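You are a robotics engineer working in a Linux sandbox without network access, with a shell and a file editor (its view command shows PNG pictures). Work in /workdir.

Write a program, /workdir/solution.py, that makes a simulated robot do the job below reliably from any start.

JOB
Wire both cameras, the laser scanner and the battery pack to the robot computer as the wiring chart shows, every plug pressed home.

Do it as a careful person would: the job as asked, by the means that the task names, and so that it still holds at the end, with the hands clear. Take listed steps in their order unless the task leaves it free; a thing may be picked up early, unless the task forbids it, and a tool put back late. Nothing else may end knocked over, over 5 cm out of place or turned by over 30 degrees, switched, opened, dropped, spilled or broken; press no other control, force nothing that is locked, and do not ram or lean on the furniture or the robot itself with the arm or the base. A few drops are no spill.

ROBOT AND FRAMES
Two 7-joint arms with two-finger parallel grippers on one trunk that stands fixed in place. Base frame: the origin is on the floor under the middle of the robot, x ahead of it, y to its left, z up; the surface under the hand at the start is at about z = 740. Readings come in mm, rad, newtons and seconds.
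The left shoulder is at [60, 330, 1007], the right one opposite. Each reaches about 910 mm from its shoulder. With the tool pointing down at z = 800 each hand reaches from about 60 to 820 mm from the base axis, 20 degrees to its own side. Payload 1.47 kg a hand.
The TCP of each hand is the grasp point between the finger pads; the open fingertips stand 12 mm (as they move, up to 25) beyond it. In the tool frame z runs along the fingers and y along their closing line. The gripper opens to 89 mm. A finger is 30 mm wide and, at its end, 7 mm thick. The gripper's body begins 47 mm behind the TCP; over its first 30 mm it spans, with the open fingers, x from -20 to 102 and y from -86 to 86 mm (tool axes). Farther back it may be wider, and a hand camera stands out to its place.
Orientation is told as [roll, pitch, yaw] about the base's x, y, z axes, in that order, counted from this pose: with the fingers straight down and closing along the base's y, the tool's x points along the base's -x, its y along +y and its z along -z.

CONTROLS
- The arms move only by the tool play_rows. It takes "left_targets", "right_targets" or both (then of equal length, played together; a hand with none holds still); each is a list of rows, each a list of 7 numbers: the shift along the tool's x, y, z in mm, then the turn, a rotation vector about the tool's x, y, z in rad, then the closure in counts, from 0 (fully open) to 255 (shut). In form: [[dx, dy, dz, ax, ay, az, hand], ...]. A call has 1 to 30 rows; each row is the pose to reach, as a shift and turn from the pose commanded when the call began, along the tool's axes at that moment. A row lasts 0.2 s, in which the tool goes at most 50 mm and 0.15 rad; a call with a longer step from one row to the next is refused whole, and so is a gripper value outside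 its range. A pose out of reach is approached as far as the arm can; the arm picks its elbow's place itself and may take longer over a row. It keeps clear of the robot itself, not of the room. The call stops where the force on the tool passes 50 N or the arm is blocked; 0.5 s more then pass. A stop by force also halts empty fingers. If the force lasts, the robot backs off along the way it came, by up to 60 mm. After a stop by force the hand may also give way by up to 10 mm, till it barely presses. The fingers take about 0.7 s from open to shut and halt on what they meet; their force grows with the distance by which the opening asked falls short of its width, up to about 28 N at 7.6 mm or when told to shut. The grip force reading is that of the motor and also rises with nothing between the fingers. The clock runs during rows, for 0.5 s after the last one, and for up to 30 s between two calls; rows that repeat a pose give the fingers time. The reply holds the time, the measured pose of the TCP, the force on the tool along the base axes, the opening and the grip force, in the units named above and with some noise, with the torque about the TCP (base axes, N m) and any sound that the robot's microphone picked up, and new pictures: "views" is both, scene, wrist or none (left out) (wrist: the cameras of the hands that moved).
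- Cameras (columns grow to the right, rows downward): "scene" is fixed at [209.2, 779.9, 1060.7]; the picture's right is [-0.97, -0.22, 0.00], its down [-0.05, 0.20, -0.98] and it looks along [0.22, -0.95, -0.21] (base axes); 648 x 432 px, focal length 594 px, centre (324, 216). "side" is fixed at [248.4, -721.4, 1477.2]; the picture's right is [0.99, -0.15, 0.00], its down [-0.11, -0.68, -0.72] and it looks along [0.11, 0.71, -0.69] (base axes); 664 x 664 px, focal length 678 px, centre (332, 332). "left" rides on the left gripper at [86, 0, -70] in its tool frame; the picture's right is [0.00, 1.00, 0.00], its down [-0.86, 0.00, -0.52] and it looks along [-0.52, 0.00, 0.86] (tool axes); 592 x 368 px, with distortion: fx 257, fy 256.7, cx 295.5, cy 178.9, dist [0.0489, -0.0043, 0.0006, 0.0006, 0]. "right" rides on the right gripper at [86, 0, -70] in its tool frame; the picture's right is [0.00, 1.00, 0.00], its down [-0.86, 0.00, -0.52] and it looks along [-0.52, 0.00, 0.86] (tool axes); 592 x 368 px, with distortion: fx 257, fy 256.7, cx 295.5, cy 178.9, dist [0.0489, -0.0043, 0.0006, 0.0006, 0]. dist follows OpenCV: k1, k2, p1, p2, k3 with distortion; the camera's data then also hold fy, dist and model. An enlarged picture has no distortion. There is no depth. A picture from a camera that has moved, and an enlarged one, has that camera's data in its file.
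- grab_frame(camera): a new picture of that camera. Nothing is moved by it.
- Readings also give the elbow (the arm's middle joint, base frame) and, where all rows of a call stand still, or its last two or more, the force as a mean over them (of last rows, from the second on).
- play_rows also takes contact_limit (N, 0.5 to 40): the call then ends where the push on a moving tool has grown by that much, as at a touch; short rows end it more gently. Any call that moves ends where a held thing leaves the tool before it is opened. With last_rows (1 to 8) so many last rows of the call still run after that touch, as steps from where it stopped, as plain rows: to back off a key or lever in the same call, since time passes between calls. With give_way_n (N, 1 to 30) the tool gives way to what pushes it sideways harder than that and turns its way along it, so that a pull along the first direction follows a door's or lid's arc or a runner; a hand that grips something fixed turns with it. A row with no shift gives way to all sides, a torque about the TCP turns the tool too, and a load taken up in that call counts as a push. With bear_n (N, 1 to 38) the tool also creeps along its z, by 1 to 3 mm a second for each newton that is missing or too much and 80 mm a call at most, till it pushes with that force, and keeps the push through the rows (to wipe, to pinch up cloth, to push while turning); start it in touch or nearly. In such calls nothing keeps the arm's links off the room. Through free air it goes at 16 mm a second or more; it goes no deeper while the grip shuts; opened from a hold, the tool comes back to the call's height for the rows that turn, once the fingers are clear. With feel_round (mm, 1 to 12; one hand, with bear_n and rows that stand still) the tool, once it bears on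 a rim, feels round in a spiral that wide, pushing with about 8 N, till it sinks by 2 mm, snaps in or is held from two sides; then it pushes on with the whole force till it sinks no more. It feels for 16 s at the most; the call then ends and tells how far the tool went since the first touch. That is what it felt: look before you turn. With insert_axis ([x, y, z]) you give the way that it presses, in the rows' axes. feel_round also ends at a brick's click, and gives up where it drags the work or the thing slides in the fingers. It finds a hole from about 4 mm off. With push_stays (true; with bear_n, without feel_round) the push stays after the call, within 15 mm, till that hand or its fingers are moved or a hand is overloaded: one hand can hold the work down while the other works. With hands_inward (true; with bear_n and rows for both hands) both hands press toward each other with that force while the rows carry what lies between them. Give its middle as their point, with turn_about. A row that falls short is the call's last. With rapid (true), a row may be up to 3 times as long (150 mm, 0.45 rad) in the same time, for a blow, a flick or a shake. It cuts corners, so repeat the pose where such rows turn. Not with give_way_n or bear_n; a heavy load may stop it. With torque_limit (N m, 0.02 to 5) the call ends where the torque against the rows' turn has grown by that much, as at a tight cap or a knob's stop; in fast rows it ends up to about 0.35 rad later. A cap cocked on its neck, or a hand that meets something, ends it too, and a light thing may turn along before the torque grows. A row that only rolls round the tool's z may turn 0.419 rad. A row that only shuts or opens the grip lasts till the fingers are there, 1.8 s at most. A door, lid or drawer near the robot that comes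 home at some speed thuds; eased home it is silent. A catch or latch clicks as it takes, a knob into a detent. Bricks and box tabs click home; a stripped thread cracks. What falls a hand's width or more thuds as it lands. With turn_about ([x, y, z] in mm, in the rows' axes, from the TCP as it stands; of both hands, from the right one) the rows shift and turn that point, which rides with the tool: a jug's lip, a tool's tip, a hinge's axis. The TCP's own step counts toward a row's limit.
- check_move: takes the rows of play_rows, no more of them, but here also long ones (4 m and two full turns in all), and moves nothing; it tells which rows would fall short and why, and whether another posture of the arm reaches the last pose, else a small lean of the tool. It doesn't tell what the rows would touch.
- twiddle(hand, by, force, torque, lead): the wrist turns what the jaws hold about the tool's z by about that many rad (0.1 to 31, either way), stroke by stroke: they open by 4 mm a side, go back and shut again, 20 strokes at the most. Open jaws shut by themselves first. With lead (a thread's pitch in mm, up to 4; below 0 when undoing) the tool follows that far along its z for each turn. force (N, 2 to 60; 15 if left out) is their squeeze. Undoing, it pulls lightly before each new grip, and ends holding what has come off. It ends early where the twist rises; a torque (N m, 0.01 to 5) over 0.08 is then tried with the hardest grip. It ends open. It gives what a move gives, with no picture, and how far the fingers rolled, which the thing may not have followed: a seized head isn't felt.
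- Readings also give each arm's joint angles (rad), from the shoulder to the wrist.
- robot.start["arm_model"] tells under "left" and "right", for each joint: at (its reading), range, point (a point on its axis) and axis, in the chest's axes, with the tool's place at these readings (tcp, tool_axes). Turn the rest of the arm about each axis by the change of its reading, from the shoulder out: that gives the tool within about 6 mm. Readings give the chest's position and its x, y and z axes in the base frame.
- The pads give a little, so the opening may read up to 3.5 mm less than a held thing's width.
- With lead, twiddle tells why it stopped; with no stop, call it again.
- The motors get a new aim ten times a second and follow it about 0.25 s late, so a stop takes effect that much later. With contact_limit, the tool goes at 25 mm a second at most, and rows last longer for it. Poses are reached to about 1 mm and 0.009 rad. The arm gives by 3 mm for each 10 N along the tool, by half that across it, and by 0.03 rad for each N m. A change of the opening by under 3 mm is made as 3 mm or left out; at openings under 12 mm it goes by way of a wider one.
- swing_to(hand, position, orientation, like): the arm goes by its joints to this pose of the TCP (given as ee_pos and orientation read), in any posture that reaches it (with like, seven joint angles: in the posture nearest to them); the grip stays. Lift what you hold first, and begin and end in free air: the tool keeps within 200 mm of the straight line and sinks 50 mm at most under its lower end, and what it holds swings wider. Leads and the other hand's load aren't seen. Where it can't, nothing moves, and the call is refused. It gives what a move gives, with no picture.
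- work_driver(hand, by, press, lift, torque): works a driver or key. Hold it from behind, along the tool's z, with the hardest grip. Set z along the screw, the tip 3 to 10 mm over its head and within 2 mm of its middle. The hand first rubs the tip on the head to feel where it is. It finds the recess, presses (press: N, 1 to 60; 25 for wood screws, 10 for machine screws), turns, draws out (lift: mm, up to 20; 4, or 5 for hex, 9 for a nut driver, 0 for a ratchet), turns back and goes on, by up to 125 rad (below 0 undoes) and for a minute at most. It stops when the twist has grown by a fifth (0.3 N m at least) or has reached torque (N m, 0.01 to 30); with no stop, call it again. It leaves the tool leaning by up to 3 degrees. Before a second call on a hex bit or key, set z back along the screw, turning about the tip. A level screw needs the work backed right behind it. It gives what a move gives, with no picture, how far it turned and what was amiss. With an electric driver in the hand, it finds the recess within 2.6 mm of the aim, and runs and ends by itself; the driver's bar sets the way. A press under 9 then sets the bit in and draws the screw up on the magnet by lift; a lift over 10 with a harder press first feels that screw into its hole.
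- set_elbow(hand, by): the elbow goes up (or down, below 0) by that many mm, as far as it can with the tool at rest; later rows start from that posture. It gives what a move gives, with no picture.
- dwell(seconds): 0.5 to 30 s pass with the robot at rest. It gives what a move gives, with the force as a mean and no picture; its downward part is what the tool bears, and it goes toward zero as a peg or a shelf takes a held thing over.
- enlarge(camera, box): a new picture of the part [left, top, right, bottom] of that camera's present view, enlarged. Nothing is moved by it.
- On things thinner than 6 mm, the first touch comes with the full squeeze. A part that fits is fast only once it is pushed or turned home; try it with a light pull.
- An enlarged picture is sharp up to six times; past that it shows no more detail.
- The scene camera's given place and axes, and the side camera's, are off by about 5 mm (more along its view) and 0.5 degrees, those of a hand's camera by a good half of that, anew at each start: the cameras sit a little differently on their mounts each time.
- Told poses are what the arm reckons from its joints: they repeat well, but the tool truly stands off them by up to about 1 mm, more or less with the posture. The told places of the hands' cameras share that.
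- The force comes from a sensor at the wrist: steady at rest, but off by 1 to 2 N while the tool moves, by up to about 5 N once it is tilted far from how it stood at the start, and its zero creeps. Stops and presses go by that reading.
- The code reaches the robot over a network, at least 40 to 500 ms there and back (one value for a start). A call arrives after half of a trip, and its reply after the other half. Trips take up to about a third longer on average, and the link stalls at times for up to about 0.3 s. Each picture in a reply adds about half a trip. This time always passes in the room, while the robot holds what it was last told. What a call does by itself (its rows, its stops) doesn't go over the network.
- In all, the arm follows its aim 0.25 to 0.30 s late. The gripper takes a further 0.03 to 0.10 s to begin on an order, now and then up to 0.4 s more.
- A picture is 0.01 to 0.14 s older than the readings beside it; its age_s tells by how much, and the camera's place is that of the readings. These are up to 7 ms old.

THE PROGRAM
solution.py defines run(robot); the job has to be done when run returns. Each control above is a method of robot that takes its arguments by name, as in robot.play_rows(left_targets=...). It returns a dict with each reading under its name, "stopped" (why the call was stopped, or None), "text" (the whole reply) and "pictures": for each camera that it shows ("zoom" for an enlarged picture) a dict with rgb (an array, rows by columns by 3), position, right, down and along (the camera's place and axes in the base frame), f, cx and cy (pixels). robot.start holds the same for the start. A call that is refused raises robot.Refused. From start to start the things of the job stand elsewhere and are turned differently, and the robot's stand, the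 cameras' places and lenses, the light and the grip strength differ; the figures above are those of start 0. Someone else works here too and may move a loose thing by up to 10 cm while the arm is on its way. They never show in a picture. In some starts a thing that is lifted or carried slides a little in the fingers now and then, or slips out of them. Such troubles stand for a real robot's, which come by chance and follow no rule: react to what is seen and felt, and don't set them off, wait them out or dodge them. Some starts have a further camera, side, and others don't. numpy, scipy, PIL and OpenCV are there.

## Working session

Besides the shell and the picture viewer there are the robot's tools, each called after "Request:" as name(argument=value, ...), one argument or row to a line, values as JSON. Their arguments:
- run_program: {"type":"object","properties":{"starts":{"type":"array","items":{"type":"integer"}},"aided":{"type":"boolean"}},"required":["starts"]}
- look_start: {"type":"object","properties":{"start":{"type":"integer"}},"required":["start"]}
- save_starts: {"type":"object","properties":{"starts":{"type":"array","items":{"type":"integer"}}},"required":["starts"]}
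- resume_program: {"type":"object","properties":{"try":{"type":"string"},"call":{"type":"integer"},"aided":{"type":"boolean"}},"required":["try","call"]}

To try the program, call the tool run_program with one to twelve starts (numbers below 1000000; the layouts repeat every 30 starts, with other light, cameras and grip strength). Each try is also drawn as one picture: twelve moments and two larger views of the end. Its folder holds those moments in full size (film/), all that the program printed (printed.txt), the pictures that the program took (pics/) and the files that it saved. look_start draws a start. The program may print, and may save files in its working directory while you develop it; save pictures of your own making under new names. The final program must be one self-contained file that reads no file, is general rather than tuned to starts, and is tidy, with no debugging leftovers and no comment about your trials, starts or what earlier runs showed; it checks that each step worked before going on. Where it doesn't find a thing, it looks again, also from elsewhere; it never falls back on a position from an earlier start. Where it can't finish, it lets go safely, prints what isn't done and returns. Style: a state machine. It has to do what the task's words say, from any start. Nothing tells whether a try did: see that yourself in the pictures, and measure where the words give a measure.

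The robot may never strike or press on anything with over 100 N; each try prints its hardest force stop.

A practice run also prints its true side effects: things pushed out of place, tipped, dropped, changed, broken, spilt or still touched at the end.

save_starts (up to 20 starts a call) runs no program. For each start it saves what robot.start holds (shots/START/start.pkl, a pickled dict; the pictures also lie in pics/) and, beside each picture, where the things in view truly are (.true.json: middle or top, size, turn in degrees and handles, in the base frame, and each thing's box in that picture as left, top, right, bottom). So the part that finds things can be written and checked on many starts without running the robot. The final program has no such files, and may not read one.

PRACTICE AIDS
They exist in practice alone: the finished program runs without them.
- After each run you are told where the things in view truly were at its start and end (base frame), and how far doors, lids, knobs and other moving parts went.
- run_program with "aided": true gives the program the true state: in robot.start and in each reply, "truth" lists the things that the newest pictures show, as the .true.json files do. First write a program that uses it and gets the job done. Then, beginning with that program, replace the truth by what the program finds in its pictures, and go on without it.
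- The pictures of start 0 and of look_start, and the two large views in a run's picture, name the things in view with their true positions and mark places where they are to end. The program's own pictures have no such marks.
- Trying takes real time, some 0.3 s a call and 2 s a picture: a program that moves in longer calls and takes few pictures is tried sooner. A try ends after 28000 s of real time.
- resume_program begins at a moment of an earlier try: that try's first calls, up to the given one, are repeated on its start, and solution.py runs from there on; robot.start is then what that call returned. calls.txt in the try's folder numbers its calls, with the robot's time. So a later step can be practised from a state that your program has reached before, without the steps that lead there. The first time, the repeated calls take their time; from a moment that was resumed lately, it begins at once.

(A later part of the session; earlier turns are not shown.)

```bash
cd /workdir && cat src/e_rig.py src/f_plug.py
```

```text
# ---------------------------------------------------------------- the rig

BENCH = 740.0
WORK_MIDDLE = np.array([550.0, 0.0, 0.0])

# Half sizes (x, y) of the holes and how round their corners are.
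HOLES = {"usb": (2.85, 6.6, 0.0), "net": (4.6, 6.35, 0.0), "barrel": (3.15, 3.15, 3.15)}
RIM = 0.8

# Each socket: its place from the middle of the computer's row of ports, its
# kind, and how light the top round it is (0 is the hole, 1 the rim).
SOCKETS = {
    "LEFT": ((14, 205, 788), "usb", 2.0),
    "LASER": ((-14, 128, 778), "net", 0.3),
    "CAM A": ((0, 54, 788), "usb", 0.1),
    "CAM B": ((0, 18, 788), "usb", 0.1),
    "NET": ((0, -18, 788), "net", 0.1),
    "12 V": ((0, -54, 788), "barrel", 0.1),
    "BATT": ((-10, -128, 782), "barrel", 0.4),
    "RIGHT": ((14, -205, 788), "usb", 2.0),
}


def socket_scores(view, name, place, reach, step):
    """How much the picture looks like that socket at each level offset from a place."""
    _, kind, top = SOCKETS[name]
    half_x, half_y, corner = HOLES[kind]
    xs, ys = (step * np.arange(-n, n + 1) for n in (int((half_x + 3) / step), int((half_y + 3) / step)))
    beyond = np.abs(level_grid(xs, ys, 0)[..., :2]) - [half_x - corner, half_y - corner]
    outside = np.linalg.norm(np.maximum(beyond, 0), axis=2) + np.minimum(beyond.max(2), 0) - corner
    pattern = np.clip(outside / step + 0.5, 0, 1) + (top - 1) * np.clip((outside - RIM) / step + 0.5, 0, 1)
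    to_mm = np.linalg.inv(view.project(place + np.eye(3)[:2]) - view.project(place))
    blur = np.minimum(np.hypot(1.1 * np.linalg.norm(to_mm, axis=0), 0.15), 3.0) / step
    pattern = cv2.GaussianBlur(pattern.astype(np.float32), (0, 0), sigmaX=blur[1], sigmaY=blur[0])

    n = int(reach / step)
    xs, ys = (step * np.arange(-n - len(v) // 2, n + len(v) // 2 + 1) for v in (xs, ys))
    pixels = view.project(level_grid(place[0] + xs, place[1] + ys, place[2]))
    patch = sample(view.rgb.mean(2).astype(np.float32), pixels)
    patch += np.random.default_rng(0).normal(0, 0.7, patch.shape).astype(np.float32)
    scores = cv2.matchTemplate(patch, pattern, cv2.TM_CCOEFF_NORMED)
    unseen = cv2.matchTemplate(np.float32(~view.shows(pixels)), np.ones_like(pattern), cv2.TM_CCORR)
    return np.where(unseen < 0.5, scores, 0)


def peak(scores):
    """The best offset from the middle of a score map, in its steps, and the score."""
    i, j = np.unravel_index(scores.argmax(), scores.shape)
    at = np.array([i, j], float)
    if not (0 < i < scores.shape[0] - 1 and 0 < j < scores.shape[1] - 1):
        return at * 0, 0.0
    for axis, (a, b, c) in enumerate((scores[i - 1:i + 2, j], scores[i, j - 1:j + 2])):
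        at[axis] += 0.5 * (a - c) / min(a - 2 * b + c, -1e-9)
    return at - (np.array(scores.shape) - 1) / 2, float(scores[i, j])


def spot_socket(view, name, place, reach):
    """The pixel of a socket that is expected near a place, or None."""
    if not view.shows(view.project(place), 5) or view.scale(place) < 0:
        return None
    step = float(np.clip(0.8 / view.scale(place), 0.15, 0.4))
    offset, score = peak(socket_scores(view, name, place, reach, step))
    return view.project(place + [*(offset * step), 0]) if score > 0.72 else None


def find_rig(views):
    """The rig's origin, from the pattern of all its sockets; None if that is not plain."""
    step, total = 0.7, 0
    for view in views:
        scores = 0
        for name, (place, _, _) in SOCKETS.items():
            likeness = np.maximum(socket_scores(view, name, WORK_MIDDLE + place, 230, step), 0)
            scores += cv2.dilate(likeness ** 3, np.ones((5, 5)))
        total += cv2.dilate(scores, np.ones((21, 21)))
    offset, score = peak(cv2.GaussianBlur(total, (0, 0), 5))
    return WORK_MIDDLE + [*(offset * step), 0] if score > 4.5 else None


class Rig:
    """Where the rig stands and how the hand cameras sit, from all sockets seen so far."""

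    def __init__(self, origin):
        self.first = origin
        self.values = np.zeros(15)
        self.sightings = []

    @property
    def origin(self):
        return self.first + self.values[:3]

    def socket(self, name):
        return self.origin + SOCKETS[name][0]

    def mount_error(self, hand):
        values = self.values[3:].reshape(2, 6)[HANDS.index(hand)]
        return Pose(values[:3], turn(values[3:]))

    def learn(self, picture, hand, names, reach):
        """Take in those of the named sockets that the picture shows; returns how many."""
        told, view = View(picture), View(picture, self.mount_error(hand))
        count = len(self.sightings)
        for name in names:
            pixel = spot_socket(view, name, self.socket(name), reach)
            if pixel is not None:
                place = told.camera.inverse().apply(self.first + SOCKETS[name][0])
                ray = told.rays(pixel) @ told.camera.R
                doubt = np.hypot(0.25 / view.scale(self.socket(name)), 0.15)
                self.sightings.append((HANDS.index(hand), place, told.camera.R, ray, doubt))
        if len(self.sightings) > count:
            self.adjust()
        return len(self.sightings) - count

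    def adjust(self):
        hands, places, axes, rays, doubts = (np.array(v) for v in zip(*self.sightings))
        spread = np.array([30, 30, 1.0] + 2 * [1.6, 1.6, 3.5, 0.004, 0.004, 0.004])

        def misses(values):
            mounts = values[3:].reshape(2, 6)[hands]
            seen = Rotation.from_rotvec(-mounts[:, 3:]).apply(places + values[:3] @ axes - mounts[:, :3])
            miss = np.cross(seen, rays) / doubts[:, None]
            miss /= (1 + (miss ** 2).sum(1, keepdims=True) / 4) ** 0.4
            return np.concatenate([miss.ravel(), values / spread])

        self.values = least_squares(misses, self.values, x_scale=spread, max_nfev=60).x

# ---------------------------------------------------------------- plugs in pictures
# A plug's frame: x toward its tip, y across its width, z through its thickness.

def rounded_box(middle, half, radius):
    """Points whose hull is a box with rounded edges."""
    steps = np.array(np.meshgrid(*3 * [[-1, -0.45, 0, 0.45, 1]])).reshape(3, -1).T
    ways = unit(steps[np.abs(steps).max(1) == 1])
    corners = np.array(np.meshgrid(*3 * [[-1, 1]])).reshape(3, -1).T
    return np.vstack([middle + c * (np.array(half) - radius) + radius * ways[(ways * c >= 0).all(1)]
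                      for c in corners])


def cone(x0, r0, x1, r1):
    angles = np.linspace(0, 2 * np.pi, 16, endpoint=False)
    return np.array([[x, r * np.cos(a), r * np.sin(a)] for x, r in ((x0, r0), (x1, r1)) for a in angles])


class Lead:
    """One lead: its colour, the shape of its two plugs and the sockets that it joins."""

    def __init__(self, name, port, device, length, hue, tint, body, rounding, tip):
        self.name, self.port, self.device, self.length = name, port, device, length
        self.hue, self.tint = hue, np.array(tint, np.float32)
        self.half = np.array(body) / 2
        self.rounding = rounding
        self.keyless = SOCKETS[port][1] == "barrel"
        self.depth = tip[0]
        self.nose = np.array([self.half[0] + self.depth, 0, 0])
        self.body = rounded_box(np.zeros(3), self.half, rounding)
        self.tip = rounded_box(self.nose - [self.depth / 2, 0, 0], np.array(tip) / 2, 0.5)
        self.boot = cone(-self.half[0], 3.85, -self.half[0] - 10, 2.7)
        self.stub = cone(-self.half[0] - 9, 2.3, -self.half[0] - 18, 2.3)

    def layers(self, view):
        """The picture's mask of this colour, and how strongly each pixel is tinted with it."""
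        if self.name not in view.colours:
            rgb = cv2.GaussianBlur(view.rgb.astype(np.float32), (0, 0), 0.7)
            hue, saturation, value = cv2.split(cv2.cvtColor(rgb, cv2.COLOR_RGB2HSV))
            mask = np.abs((hue - self.hue[0] + 180) % 360 - 180) < self.hue[1]
            mask &= (saturation > 0.36) & (saturation * value > 9)
            view.colours[self.name] = mask.astype(np.float32), (rgb @ self.tint) * 200 / (value + 100)
        return view.colours[self.name]


LEADS = (
    Lead("red", "12 V", "BATT", 245, (356, 13), (1, -1, 0), (27.5, 11.6, 11.6), 3.8, (10, 5.5, 5.5)),
    Lead("green", "NET", "LASER", 285, (135, 22), (0, 1, -1), (28, 17, 12), 1.6, (13, 12, 8)),
    Lead("orange", "CAM B", "LEFT", 325, (23, 13), (1, 0, -1), (28, 17, 10), 1.6, (9, 12, 4.5)),
    Lead("purple", "CAM A", "RIGHT", 365, (264, 20), (0, -1, 1), (28, 17, 10), 1.6, (9, 12, 4.5)),
)
THICK = 4.2  # more than a cord's or a boot's radius, less than a plug's


def hull(view, points):
    """The points that make the outline of a convex part, in order, and their pixels."""
    pixels = view.project(points)
    order = cv2.convexHull(pixels.astype(np.float32), returnPoints=False)[:, 0]
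    return points[order], pixels[order]


def within(polygon, pixels, margin):
    edges = np.roll(polygon, -1, 0) - polygon
    normals = unit(edges[:, ::-1] * [1, -1] + 1e-12)
    return (((pixels[:, None] - polygon) * normals).sum(2) < margin).all(1)


def outline(view, lead, pose):
    """Points along the free outline of a plug's coloured parts, and their normals in the picture."""
    body, boot, tip, stub = (hull(view, pose.apply(part)) for part in (lead.body, lead.boot, lead.tip, lead.stub))
    from_ahead = (view.camera.p - pose.p) @ pose.R[:, 0] > lead.half[0]
    scale = view.scale(pose.p)
    points, normals = [], []
    for (corners, pixels), covers in ((body, [boot, stub] + [tip] * int(from_ahead)), (boot, [body, stub])):
        edges = np.roll(pixels, -1, 0) - pixels
        run = np.concatenate([[0], np.cumsum(np.linalg.norm(edges, axis=1))])
        stations = np.arange(0, run[-1], scale)
        k = np.searchsorted(run, stations, "right") - 1
        share = ((stations - run[k]) / (run[k + 1] - run[k]))[:, None]
        at = pixels[k] + share * edges[k]
        free = view.shows(at, 3)
        for _, cover in covers:
            free &= ~within(cover, at, 0.4 * scale)
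        points.append((corners[k] + share * (np.roll(corners, -1, 0) - corners)[k])[free])
        normals.append(unit(edges[k][:, ::-1] * [1, -1])[free])
    return np.vstack(points), np.vstack(normals)


def edge_offsets(view, lead, points, normals, reach):
    """How far outward, in mm, the colour's edge lies from each outline point; nan where none is."""
    mask, tint = lead.layers(view)
    scale = view.scale(points.mean(0))
    steps = np.arange(-int(2 * reach * scale) - 8, int(2 * reach * scale) + 9) / 2
    pixels = view.project(points)[:, None] + steps[:, None] * normals[:, None]
    inside, level = sample(mask, pixels), sample(tint, pixels)
    fall = level[:, 4:-8] - level[:, 8:-4]
    ends = (inside[:, :-12] > 0.5) & (inside[:, 12:] < 0.5)
    steps = steps[6:-6]
    crest = np.zeros(fall.shape, bool)
    crest[:, 1:-1] = (fall[:, 1:-1] >= fall[:, :-2]) & (fall[:, 1:-1] > fall[:, 2:])
    merit = np.where(ends & crest, fall / (1 + (steps / (reach * scale)) ** 2), 0)
    rows, k = np.arange(len(points)), np.clip(merit.argmax(1), 1, len(steps) - 2)
    a, b, c = fall[rows, k - 1], fall[rows, k], fall[rows, k + 1]
    found = steps[k] + 0.25 * (a - c) / np.minimum(a - 2 * b + c, -1e-6)
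    return np.where(merit.max(1) > 2, found / scale, np.nan)


def fit_plug(views, lead, pose, reaches=(5, 4, 3, 2, 1.5, 1, 1), holds=None):
    """Move a plug's pose till its outline meets the colour's edges in all views.

    holds(pose) may give further misses, each in units of its own doubt.  Returns the
    pose and, for each view, the share of the outline that has an edge on it.
    """
    nudges = np.diag([0.1, 0.1, 0.1, 0.005, 0.005, 0.005])
    shares = np.zeros(len(views))
    for reach in reaches:
        slopes, misses = [np.diag([0.3, 0.3, 0.3, 4, 4, 4])], [np.zeros(6)]
        for n, view in enumerate(views):
            points, normals = outline(view, lead, pose) if view.scale(pose.p) > 0 else ([], [])
            shares[n] = 0
            if len(points) < 20:
                continue
            offsets = edge_offsets(view, lead, points, normals, reach)
            scale, found = view.scale(pose.p), np.isfinite(offsets)
            doubt = np.hypot(0.8 / scale, 0.1)
            shares[n] = np.exp(-0.5 * (offsets[found] / (doubt + 0.15)) ** 2).sum() / len(points)
            local, normals, offsets = pose.inverse().apply(points[found]), normals[found], offsets[found]
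            weight = 0.5 / doubt / np.hypot(1, offsets / max(reach / 3, doubt)) ** 1.5
            moved = np.array([view.project(pose.nudged(nudge).apply(local)) for nudge in nudges])
            slope = ((moved - view.project(points[found])) * normals).sum(2).T / scale / nudges.diagonal()
            slopes.append(slope * weight[:, None])
            misses.append(offsets * weight)
        if holds:
            miss = holds(pose)
            slopes.append(np.array([holds(pose.nudged(n)) - miss for n in nudges]).T / nudges.diagonal())
            misses.append(-miss)
        pose = pose.nudged(np.linalg.lstsq(np.vstack(slopes), np.concatenate(misses), rcond=None)[0])
    return pose, shares


def rolled(pose, angle):
    return pose.nudged(np.array([0, 0, 0, angle, 0, 0]))


def pointing(way):
    """The orientation of a plug that points that way and lies as flat as it can."""
    across = unit(np.cross(EZ, way) + [0, 1e-6, 0])
    return np.stack([way, across, np.cross(way, across)], 1)


def lying(lead):
    """A hold for fit_plug that keeps a plug down on the bench."""
    return lambda pose: np.array([(pose.apply(lead.body)[:, 2].min() - BENCH) / 1.5, pose.R[2, 0] / 0.2])


def space_grid(low, high, step):
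    return np.stack(np.meshgrid(*(np.arange(a, b + 1, step) for a, b in zip(low, high))), -1).reshape(-1, 3)


def girth_map(view, lead):
    """For each pixel: its distance from the edge of the lead's colour."""
    return cv2.distanceTransform(np.uint8(lead.layers(view)[0]), cv2.DIST_L2, 5)


def girths(views, maps, points):
    """For each view: half the width, in mm, of the colour where the points appear."""
    return np.array([sample(m, view.project(points)) / view.scale(points) for view, m in zip(views, maps)])


def thick_spots(views, lead, origin, known):
    """Places where the lead's colour is thicker than its cord, apart from known ones."""
    maps = [girth_map(view, lead) for view in views]

    def erase(place):
        for view, girth in zip(views, maps):
            cv2.circle(girth, tuple(int(v) for v in view.project(place)), int(21 * view.scale(place)), 0, -1)

    for place in known:
        erase(place)
    spots = []
    in_space = space_grid(origin + [-340, -305, BENCH + 5], origin + [80, 330, BENCH + 110], 4)
    on_bench = space_grid(origin + [-340, -305, BENCH + 6], origin + [-45, 330, BENCH + 6], 2)
    for grid, agreed in ((in_space, np.min), (on_bench, np.max)):
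        grid = grid[agreed(girths(views, maps, grid), 0) > THICK]
        for _ in range(3 if len(grid) else 0):
            thickness = agreed(girths(views, maps, grid), 0)
            if thickness.max() > THICK:
                spots.append(grid[thickness.argmax()])
                erase(spots[-1])
    return spots


def find_plug(views, lead, near):
    """The pose of the plug that close views show near a place, or None."""
    grid = space_grid(near - 16, near + 16, 2)
    grid = grid[grid[:, 2] > BENCH + 3]
    views = [view for view in views if girths([view], [girth_map(view, lead)], grid).max() > THICK]
    if not views:
        return None
    maps = [girth_map(view, lead) for view in views]
    ways = unit(np.random.default_rng(0).normal(size=(900, 3)))
    if len(views) == 1:
        grid, ways = grid[grid[:, 2] < BENCH + 9], unit(ways * [1, 1, 0.1])
    thickness = girths(views, maps, grid).min(0) if len(grid) else np.zeros(1)
    if thickness.max() < 0.8 * THICK:
        return None
    middle = grid[thickness > 0.75 * thickness.max()].mean(0)
    stations = np.array([-30, -26, -22, -18, -12, -6, 6, 11, 21, 25])
    along = np.minimum(girths(views, maps, middle + stations[:, None, None] * ways), 2.5).sum(0)
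    way = ways[(np.where(stations < 20, 1, -1) @ along).argmax()]
    holds = lying(lead) if len(views) == 1 else None
    fits = [fit_plug(views, lead, rolled(Pose(middle, pointing(way)), roll), holds=holds)
            for roll in np.radians([0] if lead.keyless else [0, 30, 60, 90, 120, 150])]
    pose, shares = max(fits, key=lambda fit: fit[1].sum())
    return pose if shares.max() > 0.6 else None


def lies_under(view, lead, other, origin):
    """Whether the other lead cuts this one in two on the bench in front of the rig."""
    bench = np.zeros(view.rgb.shape[:2], np.uint8)
    corners = origin + [[x, y, BENCH] for x, y in ((-340, -285), (-45, -285), (-45, 300), (-340, 300))]
    cv2.fillConvexPoly(bench, np.int32(view.project(corners)), 1)
    _, labels, sizes, _ = cv2.connectedComponentsWithStats(np.uint8(lead.layers(view)[0]) * bench)
    cord = cv2.morphologyEx(other.layers(view)[0], cv2.MORPH_OPEN, np.ones((2, 2)))
    touched = np.unique(labels[cv2.dilate(cord, np.ones((9, 9))) > 0])
    return (sizes[touched[touched > 0], cv2.CC_STAT_AREA] > 30).sum() > 1
```

```bash
cd /workdir && cat src/g_plan.py src/h_hands.py
```

```text
# ---------------------------------------------------------------- planning

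# What stands on the bench, from the rig's origin: x from, to, y from, to, top.
BLOCKS = (
    (-42, 85, -250, 250, 746), (-36, 51, -76, 76, 788), (28, 52, -63, 63, 802),
    (-40, 58, 103, 153, 778), (16, 56, 108, 148, 806), (-40, 58, -152, -104, 782),
    (-16, 37, 184, 226, 788), (-33, -16, 193, 217, 779), (-16, 37, -226, -184, 788), (-33, -16, -217, -193, 779),
    (-260, 150, -420, -316, 804), (-260, 150, -700, -420, 860),
)


class Ground:
    """A map of how high things stand on the bench."""

    def __init__(self, origin, filled=()):
        self.corner = origin[:2] + [-450, -700]
        self.heights = np.full((800, 1300), BENCH, np.float32)
        plugs = [(x - 6, x + 6, y - 8, y + 8, z + 50) for x, y, z in (SOCKETS[name][0] for name in filled)]
        for x0, x1, y0, y1, top in (*BLOCKS, *plugs):
            block = self.heights[x0 + 447:x1 + 454, max(y0 + 697, 0):y1 + 704]
            block[:] = np.maximum(block, top)
        chart = BENCH + np.minimum(1.4 * (np.arange(800) - 450 - 85), 275)
        self.heights = np.maximum(self.heights, np.float32(chart[:, None]))

    def cells(self, points):
        cells = np.clip(np.int32(points[..., :2] - self.corner + 0.5), 0, np.array(self.heights.shape) - 1)
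        return cells[..., 0], cells[..., 1]

    def add_cords(self, view, leads):
        """Take in those of the leads that a view from above shows lying on the bench."""
        for lead in leads:
            rows, columns = np.nonzero(lead.layers(view)[0])
            cells = self.cells(view.on_level(np.stack([columns, rows], 1), BENCH + 3))
            self.heights[cells] = np.maximum(self.heights[cells], BENCH + 4.5)

    def headroom(self, points):
        return points[..., 2] - self.heights[self.cells(points)]

    def clearance(self, p, R, gap):
        """The room under the hand at each pose."""
        skin, spare = hand_skin(round(gap))
        return (self.headroom(p[..., None, :] + skin @ np.swapaxes(R, -1, -2)) - spare).min(-1)


@dataclass
class Grasp:
    tool: Pose
    back: np.ndarray  # the way from which the hand comes
    gap: float        # the opening with which it comes
    cost: float

    def path(self):
        """Places of the tool: high above, looking at the plug, at the plug, and lifted."""
        look = self.tool.p + 32 * self.back
        return np.array([[*look[:2], max(look[2] + 60, TRAVEL_LEVEL)], look, self.tool.p,
                         [*self.tool.p[:2], max(look[2], CARRY_LEVEL)]])


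TRAVEL_LEVEL, CARRY_LEVEL = 930.0, 875.0


def span(lead, R, way):
    """How wide a plug is along a way."""
    return 12.0 if lead.keyless else 2 * np.abs(way @ R) @ lead.half


def grasps(lead, plug, ground):
    """The ways to take a plug, the best first.

    The hand leans back over the cord and takes the plug's body with one corner of its
    fingers, so that they end behind the body's front and the plug can go home.
    """
    if lead.keyless and abs(plug.R[2, 0]) < 0.8:
        plug = Pose(plug.p, pointing(plug.R[:, 0]))
    found = []
    for quarter, lean, cant in itertools.product(range(4), np.radians([35, 45, 55, 63]),
                                                 np.radians([0, -10, 10, -20, 20, -32, 32, -45, 45])):
        frame = rolled(plug, quarter * np.pi / 2 + cant)
        if frame.R[2, 2] < -0.2:
            continue
        R = frame.R @ np.array([[np.sin(lean), 0, np.cos(lean)], [0, -1, 0], [np.cos(lean), 0, -np.sin(lean)]])
        half_height = lead.half[1 if quarter % 2 else 2]
        gap = span(lead, plug.R, R[:, 1]) + 10
        ahead = lead.half[0] - 2.5 - FINGER_WIDTH * np.sin(lean)
        depths = np.arange(-half_height - 3, half_height - 3, 0.75)
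        places = frame.apply([[ahead, 0, depth] for depth in depths]) - R @ FINGER_CORNER
        free = ground.clearance(places, R, gap) > 1.0
        if not free.any():
            continue
        grasp = Grasp(Pose(places[free.argmax()], R), frame.R[:, 2], gap, 0)
        high, look, low, lifted = grasp.path()
        way = np.vstack([np.linspace(high, look, 8), np.linspace(look, low, 6), np.linspace(low, lifted, 10)])
        if ground.clearance(way, R, gap).min() < 0.5:
            continue
        side = space_grid([-lead.half[0], 0, 0.5 - half_height], [lead.half[0] - 1, 0, half_height - 1], 1)
        on_pad = grasp.tool.inverse().apply(frame.apply(side))
        area = ((np.abs(on_pad[:, 0]) < FINGER_WIDTH / 2) & (on_pad[:, 2] < FINGER_CORNER[2])).sum()
        grasp.cost = short(area, 110, 26) + (cant / (0.6 if lead.keyless else 0.2)) ** 2
        grasp.cost += ((lean - 0.78) / 0.25) ** 2 + (0 if lead.keyless else 1.5 * (quarter % 2))
        found.append(grasp)
    return sorted(found, key=lambda grasp: grasp.cost)


def seated(lead, socket, heading=0.0):
    """The pose of a plug that is home in the socket at that place."""
    return Pose(socket + (lead.half[0] + 0.3) * EZ, turn(heading * EZ) @ [[0, 0, -1], [0, -1, 0], [-1, 0, 0]])


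@dataclass
class Entry:
    """One way to hold a plug over its socket."""
    heading: float
    tool: Pose  # with the plug home
    cost: float

    def path(self):
        """Places of the tool: on the way in, over the socket, with the plug home, and drawn away."""
        away = unit(self.tool.R[:, 0] * [1, 1, 0])
        home = self.tool.p
        return np.array([home + 35 * away + 70 * EZ, home + 25 * EZ, home, home + 45 * away + 40 * EZ,
                         home + 80 * away + 130 * EZ])


def entries(lead, held, socket, ground):
    """The ways to bring a plug, held so in the tool's frame, home into a socket."""
    found = []
    for heading in np.arange(0, 2 * np.pi, np.pi / (6 if lead.keyless else 1)):
        entry = Entry(heading, seated(lead, socket, heading) * held.inverse(), 0)
        path = entry.path() + 5 * EZ
        way = np.vstack([np.linspace(a, b, 5) for a, b in zip(path, path[1:])])
        room = ground.clearance(way, entry.tool.R, span(lead, held.R, EY) + 4).min()
        forward = unit(entry.tool.R[:2, 0])[0]
        if room > 0 and forward < 0.75:
            entry.cost = short(room, 5, 3) + 2 * (1 + forward) ** 2
            found.append(entry)
    return sorted(found, key=lambda entry: entry.cost)[:5]


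def travel(a, b):
    """A cost for the swing between each of the postures a and each of b."""
    change = np.abs(a[:, None] - b)
    return 0.25 * change.max(2) ** 2 + 0.2 * change.sum(2)


class Planner:
    """Picks postures for one arm while the other stands still."""

    def __init__(self, hands, hand, ground):
        other = HANDS[1 - HANDS.index(hand)]
        centres, radii = hands.arms[other].balls(hands.joints(other)[None])
        self.arm, self.now, self.ground, self.others = hands.arms[hand], hands.joints(hand), ground, (centres[0], radii)

    def route(self, start, goal):
        return self.arm.route(start, goal, self.ground, self.others)

    def postures(self, options):
        R, paths = np.array([o.tool.R for o in options]), np.array([o.path() for o in options])
        which, first, last, cost = self.arm.postures(R, paths, self.ground, self.others, self.now)
        return which, first, last, cost + np.array([o.cost for o in options])[which]

    def best(self, options):
        """The option that is best reached from here: (cost, option, postures on the way), or None."""
        if not options:
            return None
        which, first, _, cost = self.postures(options)
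        cost = cost + travel(self.now[None], first)[0]
        routes = [(k, *self.route(self.now, first[k])) for k in np.argsort(cost)[:6]]
        plans = [(cost[k] + strain, options[which[k]], stops) for k, stops, strain in routes if strain < 25]
        return min(plans, key=lambda plan: plan[0], default=None)

    def best_grasp(self, lead, plug, options, socket):
        """Like best, for grasps from which the plug can go on to its socket."""
        onward = [(k, entry) for k, grasp in enumerate(options)
                  for entry in entries(lead, grasp.tool.inverse() * plug, socket, self.ground)[:3]]
        if not onward:
            return None
        which, first, lifted, cost = self.postures(options)
        way, over, _, then = self.postures([entry for _, entry in onward])
        cost = (cost + 0.4 * travel(self.now[None], first)[0])[:, None] + then + travel(lifted, over)
        cost[which[:, None] != np.array([k for k, _ in onward])[way]] = np.inf
        plans = []
        for i in np.argsort(cost.min(1))[:6] if cost.size else ():
            j = cost[i].argmin()
            stops, strain = self.route(self.now, first[i])
            carry = self.route(lifted[i], over[j])[1]
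            if np.isfinite(cost[i, j]) and max(strain, carry) < 25:
                plans.append((cost[i, j] + 0.4 * strain + carry, options[which[i]], stops))
        return min(plans, key=lambda plan: plan[0], default=None)


@dataclass
class Stand:
    """A pose to go to and stay at."""
    tool: Pose
    cost: float = 0.0

    def path(self):
        return self.tool.p[None]


def watch_stand(origin, hand, nearer=0.0):
    """From where a hand sees all the leads and is out of the other's way."""
    side = SIDE[hand]
    place = origin + [-230 + 0.4 * nearer, side * (340 - nearer), 1130]
    return Stand(looking(place, origin + [-50, side * 30, BENCH], EX))


# ---------------------------------------------------------------- driving the robot

class Hitch(Exception):
    """A step did not work out; the message says how."""


class Hands:
    """The robot's two hands and their cameras."""

    def __init__(self, robot):
        self.robot, self.readings = robot, dict(robot.start)
        self.arms = {hand: Arm(robot.start, hand) for hand in HANDS}
        self.counts = dict.fromkeys(HANDS, 0)
        self.lenses = {hand: View(robot.start["pictures"][hand]) for hand in HANDS}
        self.mounts = {hand: self.pose(hand).inverse() * self.lenses[hand].camera for hand in HANDS}

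    def call(self, control, **arguments):
        try:
            reply = getattr(self.robot, control)(**arguments)
        except self.robot.Refused as refusal:
            raise Hitch(f"{control} was refused: {refusal}") from None
        self.readings.update(reply)
        return reply

    def pose(self, hand):
        orientation = Rotation.from_euler("xyz", self.readings[hand + "_orientation"]).as_matrix()
        return Pose(self.readings[hand + "_ee_pos"], orientation @ TOOL_DOWN)

    def joints(self, hand):
        return np.array(self.readings[hand + "_joint angles"])

    def gap(self, hand):
        return self.readings[hand + "_finger_gap"]

    def rows(self, hand, steps, **options):
        targets = [[*map(float, step), self.counts[hand]] for step in steps]
        return self.call("play_rows", **{hand + "_targets": targets}, **options)

    def open_to(self, hand, gap):
        self.counts[hand] = int(np.clip(round((88.8 - gap) / 0.349), 0, 255))
        self.rows(hand, np.zeros((1, 6)))

    def shut(self, hand):
        self.counts[hand] = 255
        self.rows(hand, np.zeros((3, 6)))

    def slide(self, hand, *poses, stride=22.0, **options):
        """Go in straight lines through the poses; returns how far from the last the tool ends."""
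        start = self.pose(hand).inverse()
        steps, before = [], self.pose(hand)
        for pose in poses:
            count = int(max(np.linalg.norm(pose.p - before.p) / stride, angle_between(pose.R, before.R) / 0.09)) + 1
            for k in range(1, count + 1):
                step = start * before.toward(pose, k / count)
                steps.append([*step.p, *turn_vector(step.R)])
            before = pose
        self.rows(hand, steps, **options)
        return np.linalg.norm(self.pose(hand).p - before.p)

    def move(self, hand, *poses, **options):
        """Like slide, through what is to be free air."""
        miss = self.slide(hand, *poses, **options)
        if miss > 6:
            raise Hitch(f"the {hand} hand ended {miss:.0f} mm short ({self.readings['stopped']})")

    def swing(self, hand, postures):
        for joints in postures:
            (p,), (R,), _, _ = self.arms[hand].forward(joints[None])
            orientation = Rotation.from_matrix(R @ TOOL_DOWN).as_euler("xyz")
            reply = self.call("swing_to", hand=hand, position=p.tolist(), orientation=orientation.tolist(),
                              like=joints.tolist())
            if np.linalg.norm(self.pose(hand).p - p) > 15:
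                raise Hitch(f"the {hand} arm's swing was cut short ({reply['stopped']})")

    def enlarge(self, hand, points, margin):
        """A picture from the hand's camera of the points and a margin in mm round them."""
        lens, points = self.lenses[hand], np.atleast_2d(points)
        lens.camera = self.pose(hand) * self.mounts[hand]
        pixels = np.clip(lens.project(points), 0, lens.size)
        half = np.ptp(pixels, axis=0) / 2 + margin * abs(lens.scale(points.mean(0)))
        half = lens.size * np.clip((half / lens.size).max(), 1 / 12, 1 / 2)
        middle = np.clip((pixels.max(0) + pixels.min(0)) / 2, half, lens.size - half)
        box = [int(round(v)) for v in (*(middle - half), *(middle + half))]
        return self.call("enlarge", camera=hand, box=box)["pictures"]["zoom"]
```

```bash
cd /workdir && cat src/j_job.py dev/dbg.py dev/guard.py dev/mk.sh dev/build.sh
```

```text
# ---------------------------------------------------------------- the job

HITCHES_PER_LEAD = 7
MOST_STATES = 400
DEVICE_FIRST = False


@dataclass
class Task:
    """One plug on its way into one socket."""
    lead: Lead
    socket: str
    plug: Pose
    views: list
    hand: str
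    grasp: Grasp
    postures: np.ndarray
    held: Pose = None
    entry: Entry = None
    pushes: int = 0


class Job:
    """The state machine: each state is a method that returns the next one, or None at the end."""

    def __init__(self, robot):
        self.hands, self.rig, self.task = Hands(robot), None, None
        self.home = set()
        self.hitches = Counter()

    def run(self):
        state = self.locate
        for _ in range(MOST_STATES):
            try:
                state = state()
            except Hitch as hitch:
                print(f"{state.__name__}: {hitch}")
                self.hitches[self.task.lead.name if self.task else None] += 1
                state = self.recover if self.rig and self.hitches[None] < 4 else None
            if state is None:
                break
        missing = [name for name in SOCKETS if name not in self.home]
        print("Not done: no plug is home in " + ", ".join(missing) if missing else "All eight plugs are home.")

    # ---- helpers

    def ground(self):
        return Ground(self.rig.origin if self.rig else WORK_MIDDLE, self.home)

    def view(self, hand, points, margin):
        return View(self.hands.enlarge(hand, points, margin), self.rig.mount_error(hand))

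    def sight_sockets(self, hand, names, margin, reach):
        """Look at sockets, to know better where they are; returns how many were seen."""
        picture = self.hands.enlarge(hand, [self.rig.socket(name) for name in names], margin)
        return self.rig.learn(picture, hand, [name for name in SOCKETS if name not in self.home], reach)

    def go(self, hand, options):
        """Swing the arm to the first place of the option that it reaches best."""
        plan = Planner(self.hands, hand, self.ground()).best(options)
        if plan is None:
            raise Hitch(f"the {hand} arm finds no way")
        self.hands.swing(hand, plan[2])
        return plan[1]

    def watch(self, hand):
        stand = watch_stand(self.rig.origin, hand)
        if np.linalg.norm(self.hands.pose(hand).p - stand.tool.p) > 25:
            self.go(hand, [stand])

    def loose_leads(self):
        return [lead for lead in LEADS if not {lead.port, lead.device} <= self.home]

    def loose_plugs(self, lead, views):
        """The lead's plugs that are not home, each with the close views that show it."""
        known = [seated(lead, self.rig.socket(name)).p for name in (lead.port, lead.device) if name in self.home]
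        found = []
        for spot in thick_spots(views, lead, self.rig.origin, known):
            if len(found) + len(known) < 2 and all(np.linalg.norm(spot - plug.p) > 30 for plug, _ in found):
                close = [self.view(hand, spot, 45) for hand in HANDS]
                plug = find_plug(close, lead, spot)
                if plug and all(np.linalg.norm(plug.p - p) > 9 for p in known + [other.p for other, _ in found]):
                    found.append((plug, close))
        return found

    def plan_task(self, lead, views):
        """The next plug of that lead and how to take it; None if there is no way."""
        sockets = [name for name in (lead.port, lead.device)[::-1 if DEVICE_FIRST else 1] if name not in self.home]
        plugs = self.loose_plugs(lead, views)
        plugs.sort(key=lambda found: found[0].p[1] * np.sign(SOCKETS[lead.device][0][1]))
        ground = self.ground()
        for view in views:
            ground.add_cords(view, [other for other in self.loose_leads() if other is not lead])
        for (plug, close), socket in zip(plugs, sockets):
            options = grasps(lead, plug, ground)[:6]
            plans = {hand: Planner(self.hands, hand, ground).best_grasp(lead, plug, options, self.rig.socket(socket))
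                     for hand in HANDS}
            hand = min(HANDS, key=lambda hand: plans[hand][0] if plans[hand] else np.inf)
            if plans[hand]:
                return Task(lead, socket, plug, close, hand, *plans[hand][1:])
        return None

    def measure_hold(self):
        """See how the plug sits in the fingers."""
        task, tool = self.task, self.hands.pose(self.task.hand)
        lead, gap = task.lead, self.hands.gap(task.hand)
        if gap < 8:
            raise Hitch(f"the {lead.name} plug is not in the hand")
        before = tool * task.held
        view = self.view(task.hand, before.apply([[-24, 0, 0], lead.nose]), 6)
        closing = tool.R[:, 1]

        def holds(pose):
            shift = (pose.p - before.p) / 4
            return np.array([(pose.p - tool.p) @ closing / 0.7, pose.R[:, 0] @ closing / 0.03,
                             (span(lead, pose.R, closing) - gap) / 0.3, *shift])

        def merit(fit):
            return fit[1][0] - 0.01 * (holds(fit[0])[:3] ** 2).sum() - 0.03 * angle_between(fit[0].R, before.R)

        rolls = np.radians([0] if lead.keyless else [0, -25, 25, -55, 55, 90])
        pose, shares = max((fit_plug([view], lead, rolled(before, roll), holds=holds) for roll in rolls), key=merit)
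        if shares[0] < 0.5:
            raise Hitch(f"the {lead.name} plug is not seen in the hand")
        task.held = tool.inverse() * pose

    # ---- states

    def locate(self):
        """Find the rig; if the first pictures do not show it, look from other places."""
        origin = find_rig(self.hands.lenses.values())
        for shift in ([0, 0, 0], [-60, 70, 0], [60, -70, 0]):
            if origin is None:
                for hand in HANDS:
                    self.go(hand, [watch_stand(WORK_MIDDLE + shift, hand, 100)])
                pictures = [self.hands.enlarge(hand, WORK_MIDDLE + BENCH * EZ, 220) for hand in HANDS]
                origin = find_rig([View(picture) for picture in pictures])
        if origin is None:
            raise Hitch("the rig is not in sight")
        self.rig = Rig(origin)
        return self.calibrate

    def calibrate(self):
        """Look at the sockets from far and from near, which tells how the cameras really sit."""
        for hand in HANDS:
            self.watch(hand)
        for hand in HANDS:
            self.sight_sockets(hand, SOCKETS, 30, 15)
        ports = [lead.port for lead in LEADS]
        middle = self.rig.origin + 788 * EZ
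        for hand in HANDS:
            places = [middle + [x, SIDE[hand] * y, z] for x, z in ((-140, 120), (-110, 150)) for y in (-30, 20, 70)]
            self.go(hand, [Stand(looking(place, middle + [25, 0, 0], EX)) for place in places])
            seen = self.sight_sockets(hand, ports, 20, 9)
            self.watch(hand)
            if seen < 2:
                raise Hitch(f"the {hand} camera does not show the computer's ports")
        return self.choose

    def choose(self):
        """Look over the bench and settle on the next plug: a lead begun comes first, then one on top."""
        self.task, origin, loose = None, self.rig.origin, self.loose_leads()
        if not loose:
            return None
        bench = origin + [[x, y, BENCH] for x in (-300, 20) for y in (-300, 270)]
        views = [self.view(hand, bench, 0) for hand in HANDS]

        def rank(lead):
            covers = sum(lies_under(view, lead, other, origin) for other in loose if other is not lead for view in views)
            return self.hitches[lead.name] // 3, not self.home & {lead.port, lead.device}, covers

        for lead in sorted(loose, key=rank):
            if self.hitches[lead.name] < HITCHES_PER_LEAD:
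                self.task = self.plan_task(lead, views)
                if self.task:
                    return self.approach
        raise Hitch("no loose plug is in sight and within reach")

    def approach(self):
        """Bring the hand close over the plug and look at it once more."""
        task, hands = self.task, self.hands
        lead, hand = task.lead, task.hand
        hands.open_to(hand, task.grasp.gap)
        hands.swing(hand, task.postures)
        hands.move(hand, Pose(task.grasp.path()[1], task.grasp.tool.R))
        close = self.view(hand, task.plug.p, 36)
        plug, shares = fit_plug([close, *task.views], lead, task.plug)
        if shares[0] < 0.6 or shares[1:].max() < 0.55:
            plug = find_plug([close, self.view(HANDS[1 - HANDS.index(hand)], task.plug.p, 45)], lead, task.plug.p)
        if plug is None:
            raise Hitch(f"the {lead.name} plug is no longer where it was")
        ground = self.ground()
        ground.add_cords(close, [other for other in self.loose_leads() if other is not lead])

        def change(grasp):
            return angle_between(grasp.tool.R, task.grasp.tool.R)

        options = [grasp for grasp in grasps(lead, plug, ground) if change(grasp) < 0.5]
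        if not options:
            raise Hitch(f"there is no room to take the {lead.name} plug from here")
        task.plug, task.grasp = plug, min(options, key=lambda grasp: grasp.cost + (change(grasp) / 0.15) ** 2)
        return self.take

    def take(self):
        """Lower the fingers round the plug, shut them and lift it."""
        task, hands = self.task, self.hands
        lead, hand, grasp = task.lead, task.hand, task.grasp
        hands.move(hand, grasp.tool.shifted(28 * grasp.back), grasp.tool.shifted(14 * grasp.back))
        if hands.slide(hand, grasp.tool, stride=5, contact_limit=9) > 3.5:
            raise Hitch(f"the fingers met something over the {lead.name} plug")
        task.held = hands.pose(hand).inverse() * task.plug
        task.held.p[1] = 0
        hands.shut(hand)
        if not 8 < hands.gap(hand) < 22:
            raise Hitch(f"the fingers did not shut on the {lead.name} plug")
        hands.move(hand, grasp.tool.shifted(10 * EZ), Pose(grasp.path()[3], grasp.tool.R), stride=16)
        self.measure_hold()
        return self.carry

    def carry(self):
        """Turn the plug nose down and bring it over its socket."""
        task = self.task
        task.entry = self.go(task.hand, entries(task.lead, task.held, self.rig.socket(task.socket), self.ground()))
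        self.sight_sockets(task.hand, [task.socket], 28, 5)
        return self.align

    def aim(self, height):
        """The tool's pose that holds the plug so far above its seat."""
        task = self.task
        home = seated(task.lead, self.rig.socket(task.socket), task.entry.heading)
        return home.shifted(height * EZ) * task.held.inverse()

    def align(self):
        """Set the plug's tip just over the hole, going by how the plug sits in the hand now."""
        task, hands = self.task, self.hands
        hands.move(task.hand, self.aim(task.lead.depth + 16))
        self.measure_hold()
        if angle_between(self.aim(0).R, hands.pose(task.hand).R) > 0.45:
            return self.carry
        hands.move(task.hand, self.aim(task.lead.depth + 9), self.aim(task.lead.depth + 3), stride=5)
        return self.press

    def press(self):
        """Push the plug straight home."""
        task, hands = self.task, self.hands
        down = hands.pose(task.hand).R.T @ -EZ
        reply = hands.rows(task.hand, np.zeros((5, 6)), bear_n=30, feel_round=4, insert_axis=down.tolist())
        task.pushes += 1
        left = (hands.pose(task.hand) * task.held).p[2] - seated(task.lead, self.rig.socket(task.socket)).p[2]
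        if "snap" in reply["text"] or left < 1.5:
            return self.release
        hands.move(task.hand, hands.pose(task.hand).shifted(20 * EZ), stride=8)
        if task.pushes >= 3:
            raise Hitch(f"the {task.lead.name} plug does not go into {task.socket}")
        return self.align

    def release(self):
        """Let go, draw the hand away and see that the plug is home."""
        task, hands = self.task, self.hands
        hands.open_to(task.hand, hands.gap(task.hand) + 8)
        task.held, task.entry.tool = None, hands.pose(task.hand)
        aside, above = (Pose(place, task.entry.tool.R) for place in task.entry.path()[3:])
        hands.move(task.hand, aside, stride=12)
        home = seated(task.lead, self.rig.socket(task.socket), task.entry.heading)
        plug, shares = fit_plug([self.view(task.hand, home.p, 32)], task.lead, home)
        self.home.add(task.socket)
        hands.move(task.hand, above)
        self.watch(task.hand)
        return self.choose

    def recover(self):
        """Lay down what is held, free the hands and go back to look over the bench."""
        task, hands = self.task, self.hands
        if task and task.held and hands.gap(task.hand) > 8:
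            task.held = None
            if hands.pose(task.hand).p[2] > task.grasp.tool.p[2] + 20:
                self.go(task.hand, [Stand(Pose(task.grasp.path()[3], task.grasp.tool.R))])
                hands.move(task.hand, task.grasp.tool.shifted(25 * EZ))
                hands.slide(task.hand, task.grasp.tool.shifted(2 * EZ), stride=5, contact_limit=6)
        if task:
            hands.open_to(task.hand, 30)
        for hand in HANDS:
            pose = hands.pose(hand)
            if pose.p[2] < TRAVEL_LEVEL - 10:
                hands.slide(hand, pose.shifted((TRAVEL_LEVEL - pose.p[2]) * EZ))
            self.watch(hand)
        return self.choose


def run(robot):
    Job(robot).run()

# ---------------------------------------------------------------- DEV LOGGING
import builtins as _b, sys as _sys, os as _os
BUDGET=(170,500)
np.set_printoptions(precision=1,suppress=True,linewidth=220)
_log=open('log.txt','w')
def note(*a): _b.print(*a,file=_log,flush=True)
def print(*a): note('!!',*a); _b.print(*[str(x)[:110] for x in a])
def _P(P): return f"p{P.p} d{(P.R[:,0]*100).round().astype(int)} roll{np.degrees(np.arctan2(P.R[2,1],P.R[2,2])):.0f}"
def _H(P):
    d=P.R[:,0]; return f"p{P.p} lean{np.degrees(np.arctan2(d[0],d[2])):.1f} yaw{np.degrees(d[1]):.1f} roll{(np.degrees(np.arctan2(P.R[1,2],-P.R[1,1]))+90)%180-90:.1f}"
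_n=[0]
def _draw(name,v,L,P):
    k=1.0; im=np.clip(255*(v.rgb[:,:,::-1]/255.)**.75,0,255).astype(np.uint8).copy()
    if P is not None and v.scale(P.p)>0:
        pts,_=outline(v,L,P)
        for q in v.project(pts): cv2.circle(im,tuple(np.round(q*8).astype(int)),7,(0,255,255),-1,cv2.LINE_AA,3)
        cv2.polylines(im,[np.round(hull(v,P.apply(L.tip))[1]*8).astype(np.int32)],True,(255,0,0),1,cv2.LINE_AA,3)
    _n[0]+=1; cv2.imwrite(f'd{_n[0]:03d}_{name}.jpg',im)
_fits=[]
_fp=fit_plug
def fit_plug(views,lead,pose,*a,**k):
    r=_fp(views,lead,pose,*a,**k); _fits.append((views,r)); return r
def _wrap(cls,name,after):
    f=getattr(cls,name)
    @functools.wraps(f)
    def g(self,*a,**k):
        _fits.clear() if cls is Job else None; t=_time.process_time()
        try: r=f(self,*a,**k)
        except Hitch:
            if cls is Job and _fits and self.task: _draw('fail_'+name,_fits[-1][0][0],self.task.lead,max(_fits,key=lambda x:x[1][1][0])[1][0]); note('  fail shares',[x[1][1].round(2).tolist() for x in _fits])
            raise
        after(self,r,_time.process_time()-t,*a,**k); return r
    setattr(cls,name,g)
def _call(s,r,t,control,**k):
    s.ncall=getattr(s,'ncall',0)+1
    if control in('play_rows','swing_to'):
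        h=k.get('hand') or ('left' if 'left_targets' in k else 'right'); x=r['text']
        extra=[l for l in x.split('\n') if not l.startswith(('left_','right_','clock','chest')) and l.strip()]
        note(f"    #{s.ncall} {control[:5]} {h[0]} t{r['clock']:.0f} p{np.array(r[h+'_ee_pos'])} q{s.joints(h)} F{np.array(r[h+'_contact_force']).round()} gap{r[h+'_finger_gap']}",r['stopped'] or '',' | '.join(extra)[:400])
_wrap(Hands,'call',_call)
def _lp(s,r,t,lead,views):
    for P,vs in r:
        note(' plug',lead.name,_P(P.shifted(-s.rig.origin)),_fp(vs,lead,P,(1,))[1].round(2).tolist())
        for v in vs: _draw('far',v,lead,P)
_wrap(Job,'loose_plugs',_lp)
def _pt(s,r,t,lead,views):
    note('TASK',lead.name,'NONE' if r is None else f"{r.socket} {r.hand} cost{r.grasp.cost:.1f} {_H(r.grasp.tool.inverse()*r.plug)} q{r.postures[-1]}",f'cpu{t:.1f}')
_wrap(Job,'plan_task',_pt)
def _ap(s,r,t):
    k=s.task; note(' close',_P(k.plug.shifted(-s.rig.origin)),f'cost{k.grasp.cost:.1f}',_H(k.grasp.tool.inverse()*k.plug),[x[1][1].round(2).tolist() for x in _fits][:3]); _draw('close',_fits[0][0][0],k.lead,k.plug)
_wrap(Job,'approach',_ap)
def _mh(s,r,t):
    k=s.task; P=s.hands.pose(k.hand)*k.held; v=_fits[0][0][0]; note(' held',_H(k.held),'gap',s.hands.gap(k.hand),_fp([v],k.lead,P,(1,))[1].round(2).tolist()); _draw('held',v,k.lead,P)
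_wrap(Job,'measure_hold',_mh)
def _ss(s,r,t,*a): note(' sockets',r,'origin',s.rig.origin,[s.rig.mount_error(h).p for h in HANDS])
_wrap(Job,'sight_sockets',_ss)
def _pr(s,r,t):
    k=s.task; note(' PRESS',k.lead.name,k.socket,r.__name__,'nose-socket',(s.hands.pose(k.hand)*k.held).apply(k.lead.nose)-s.rig.socket(k.socket))
_wrap(Job,'press',_pr)
def _rl(s,r,t):
    k=s.task
    if _fits: v,(P,sh)=_fits[-1]; note(' seated',k.socket,P.p-seated(k.lead,s.rig.socket(k.socket)).p,sh.round(2).tolist()); _draw('seated',v[0],k.lead,P)
_wrap(Job,'release',_rl)
_run=run
def main(robot):
    try: _run(robot)
    except Exception:
        import traceback; note(traceback.format_exc()); _b.print(traceback.format_exc()[-600:])


# ---------------------------------------------------------------- DEV GUARD
import time as _time, pickle as _pickle
class OutOfBudget(BaseException):
    pass
class Guard:
    def __init__(s, robot, calls=400, secs=900):
        s._r=robot; s._n=0; s._calls=calls; s._secs=secs; s._t=_time.time(); s.start=robot.start; s.Refused=robot.Refused; s.spent={}
    def __getattr__(s,name):
        f=getattr(s._r,name)
        def call(**kw):
            s._n+=1
            if s._n>s._calls or _time.time()-s._t>s._secs: raise OutOfBudget()
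            t=_time.time()
            try: return f(**kw)
            finally:
                e=s.spent.setdefault(name,[0,0]); e[0]+=1; e[1]=round(e[1]+_time.time()-t,1)
        return call
def run(robot):
    g=Guard(robot,*BUDGET)
    print('real start',_time.strftime('%H:%M:%S'))
    try: main(g)
    except OutOfBudget: print('OUT OF BUDGET')
    print('real end',_time.strftime('%H:%M:%S'),round(_time.time()-g._t),'cpu',round(_time.process_time()),g.spent)
#!/bin/bash
cd /workdir; ./dev/build.sh dev/lib.py; ./dev/build.sh solution.py dev/dbg.py "$@" dev/guard.py; python -m pyflakes dev/lib.py 2>/dev/null; python -c "import ast;ast.parse(open('solution.py').read())"
#!/bin/bash
# usage: build.sh out extra...
cd /workdir; out=$1; shift; cat src/[a-y]_*.py "$@" > $out
```

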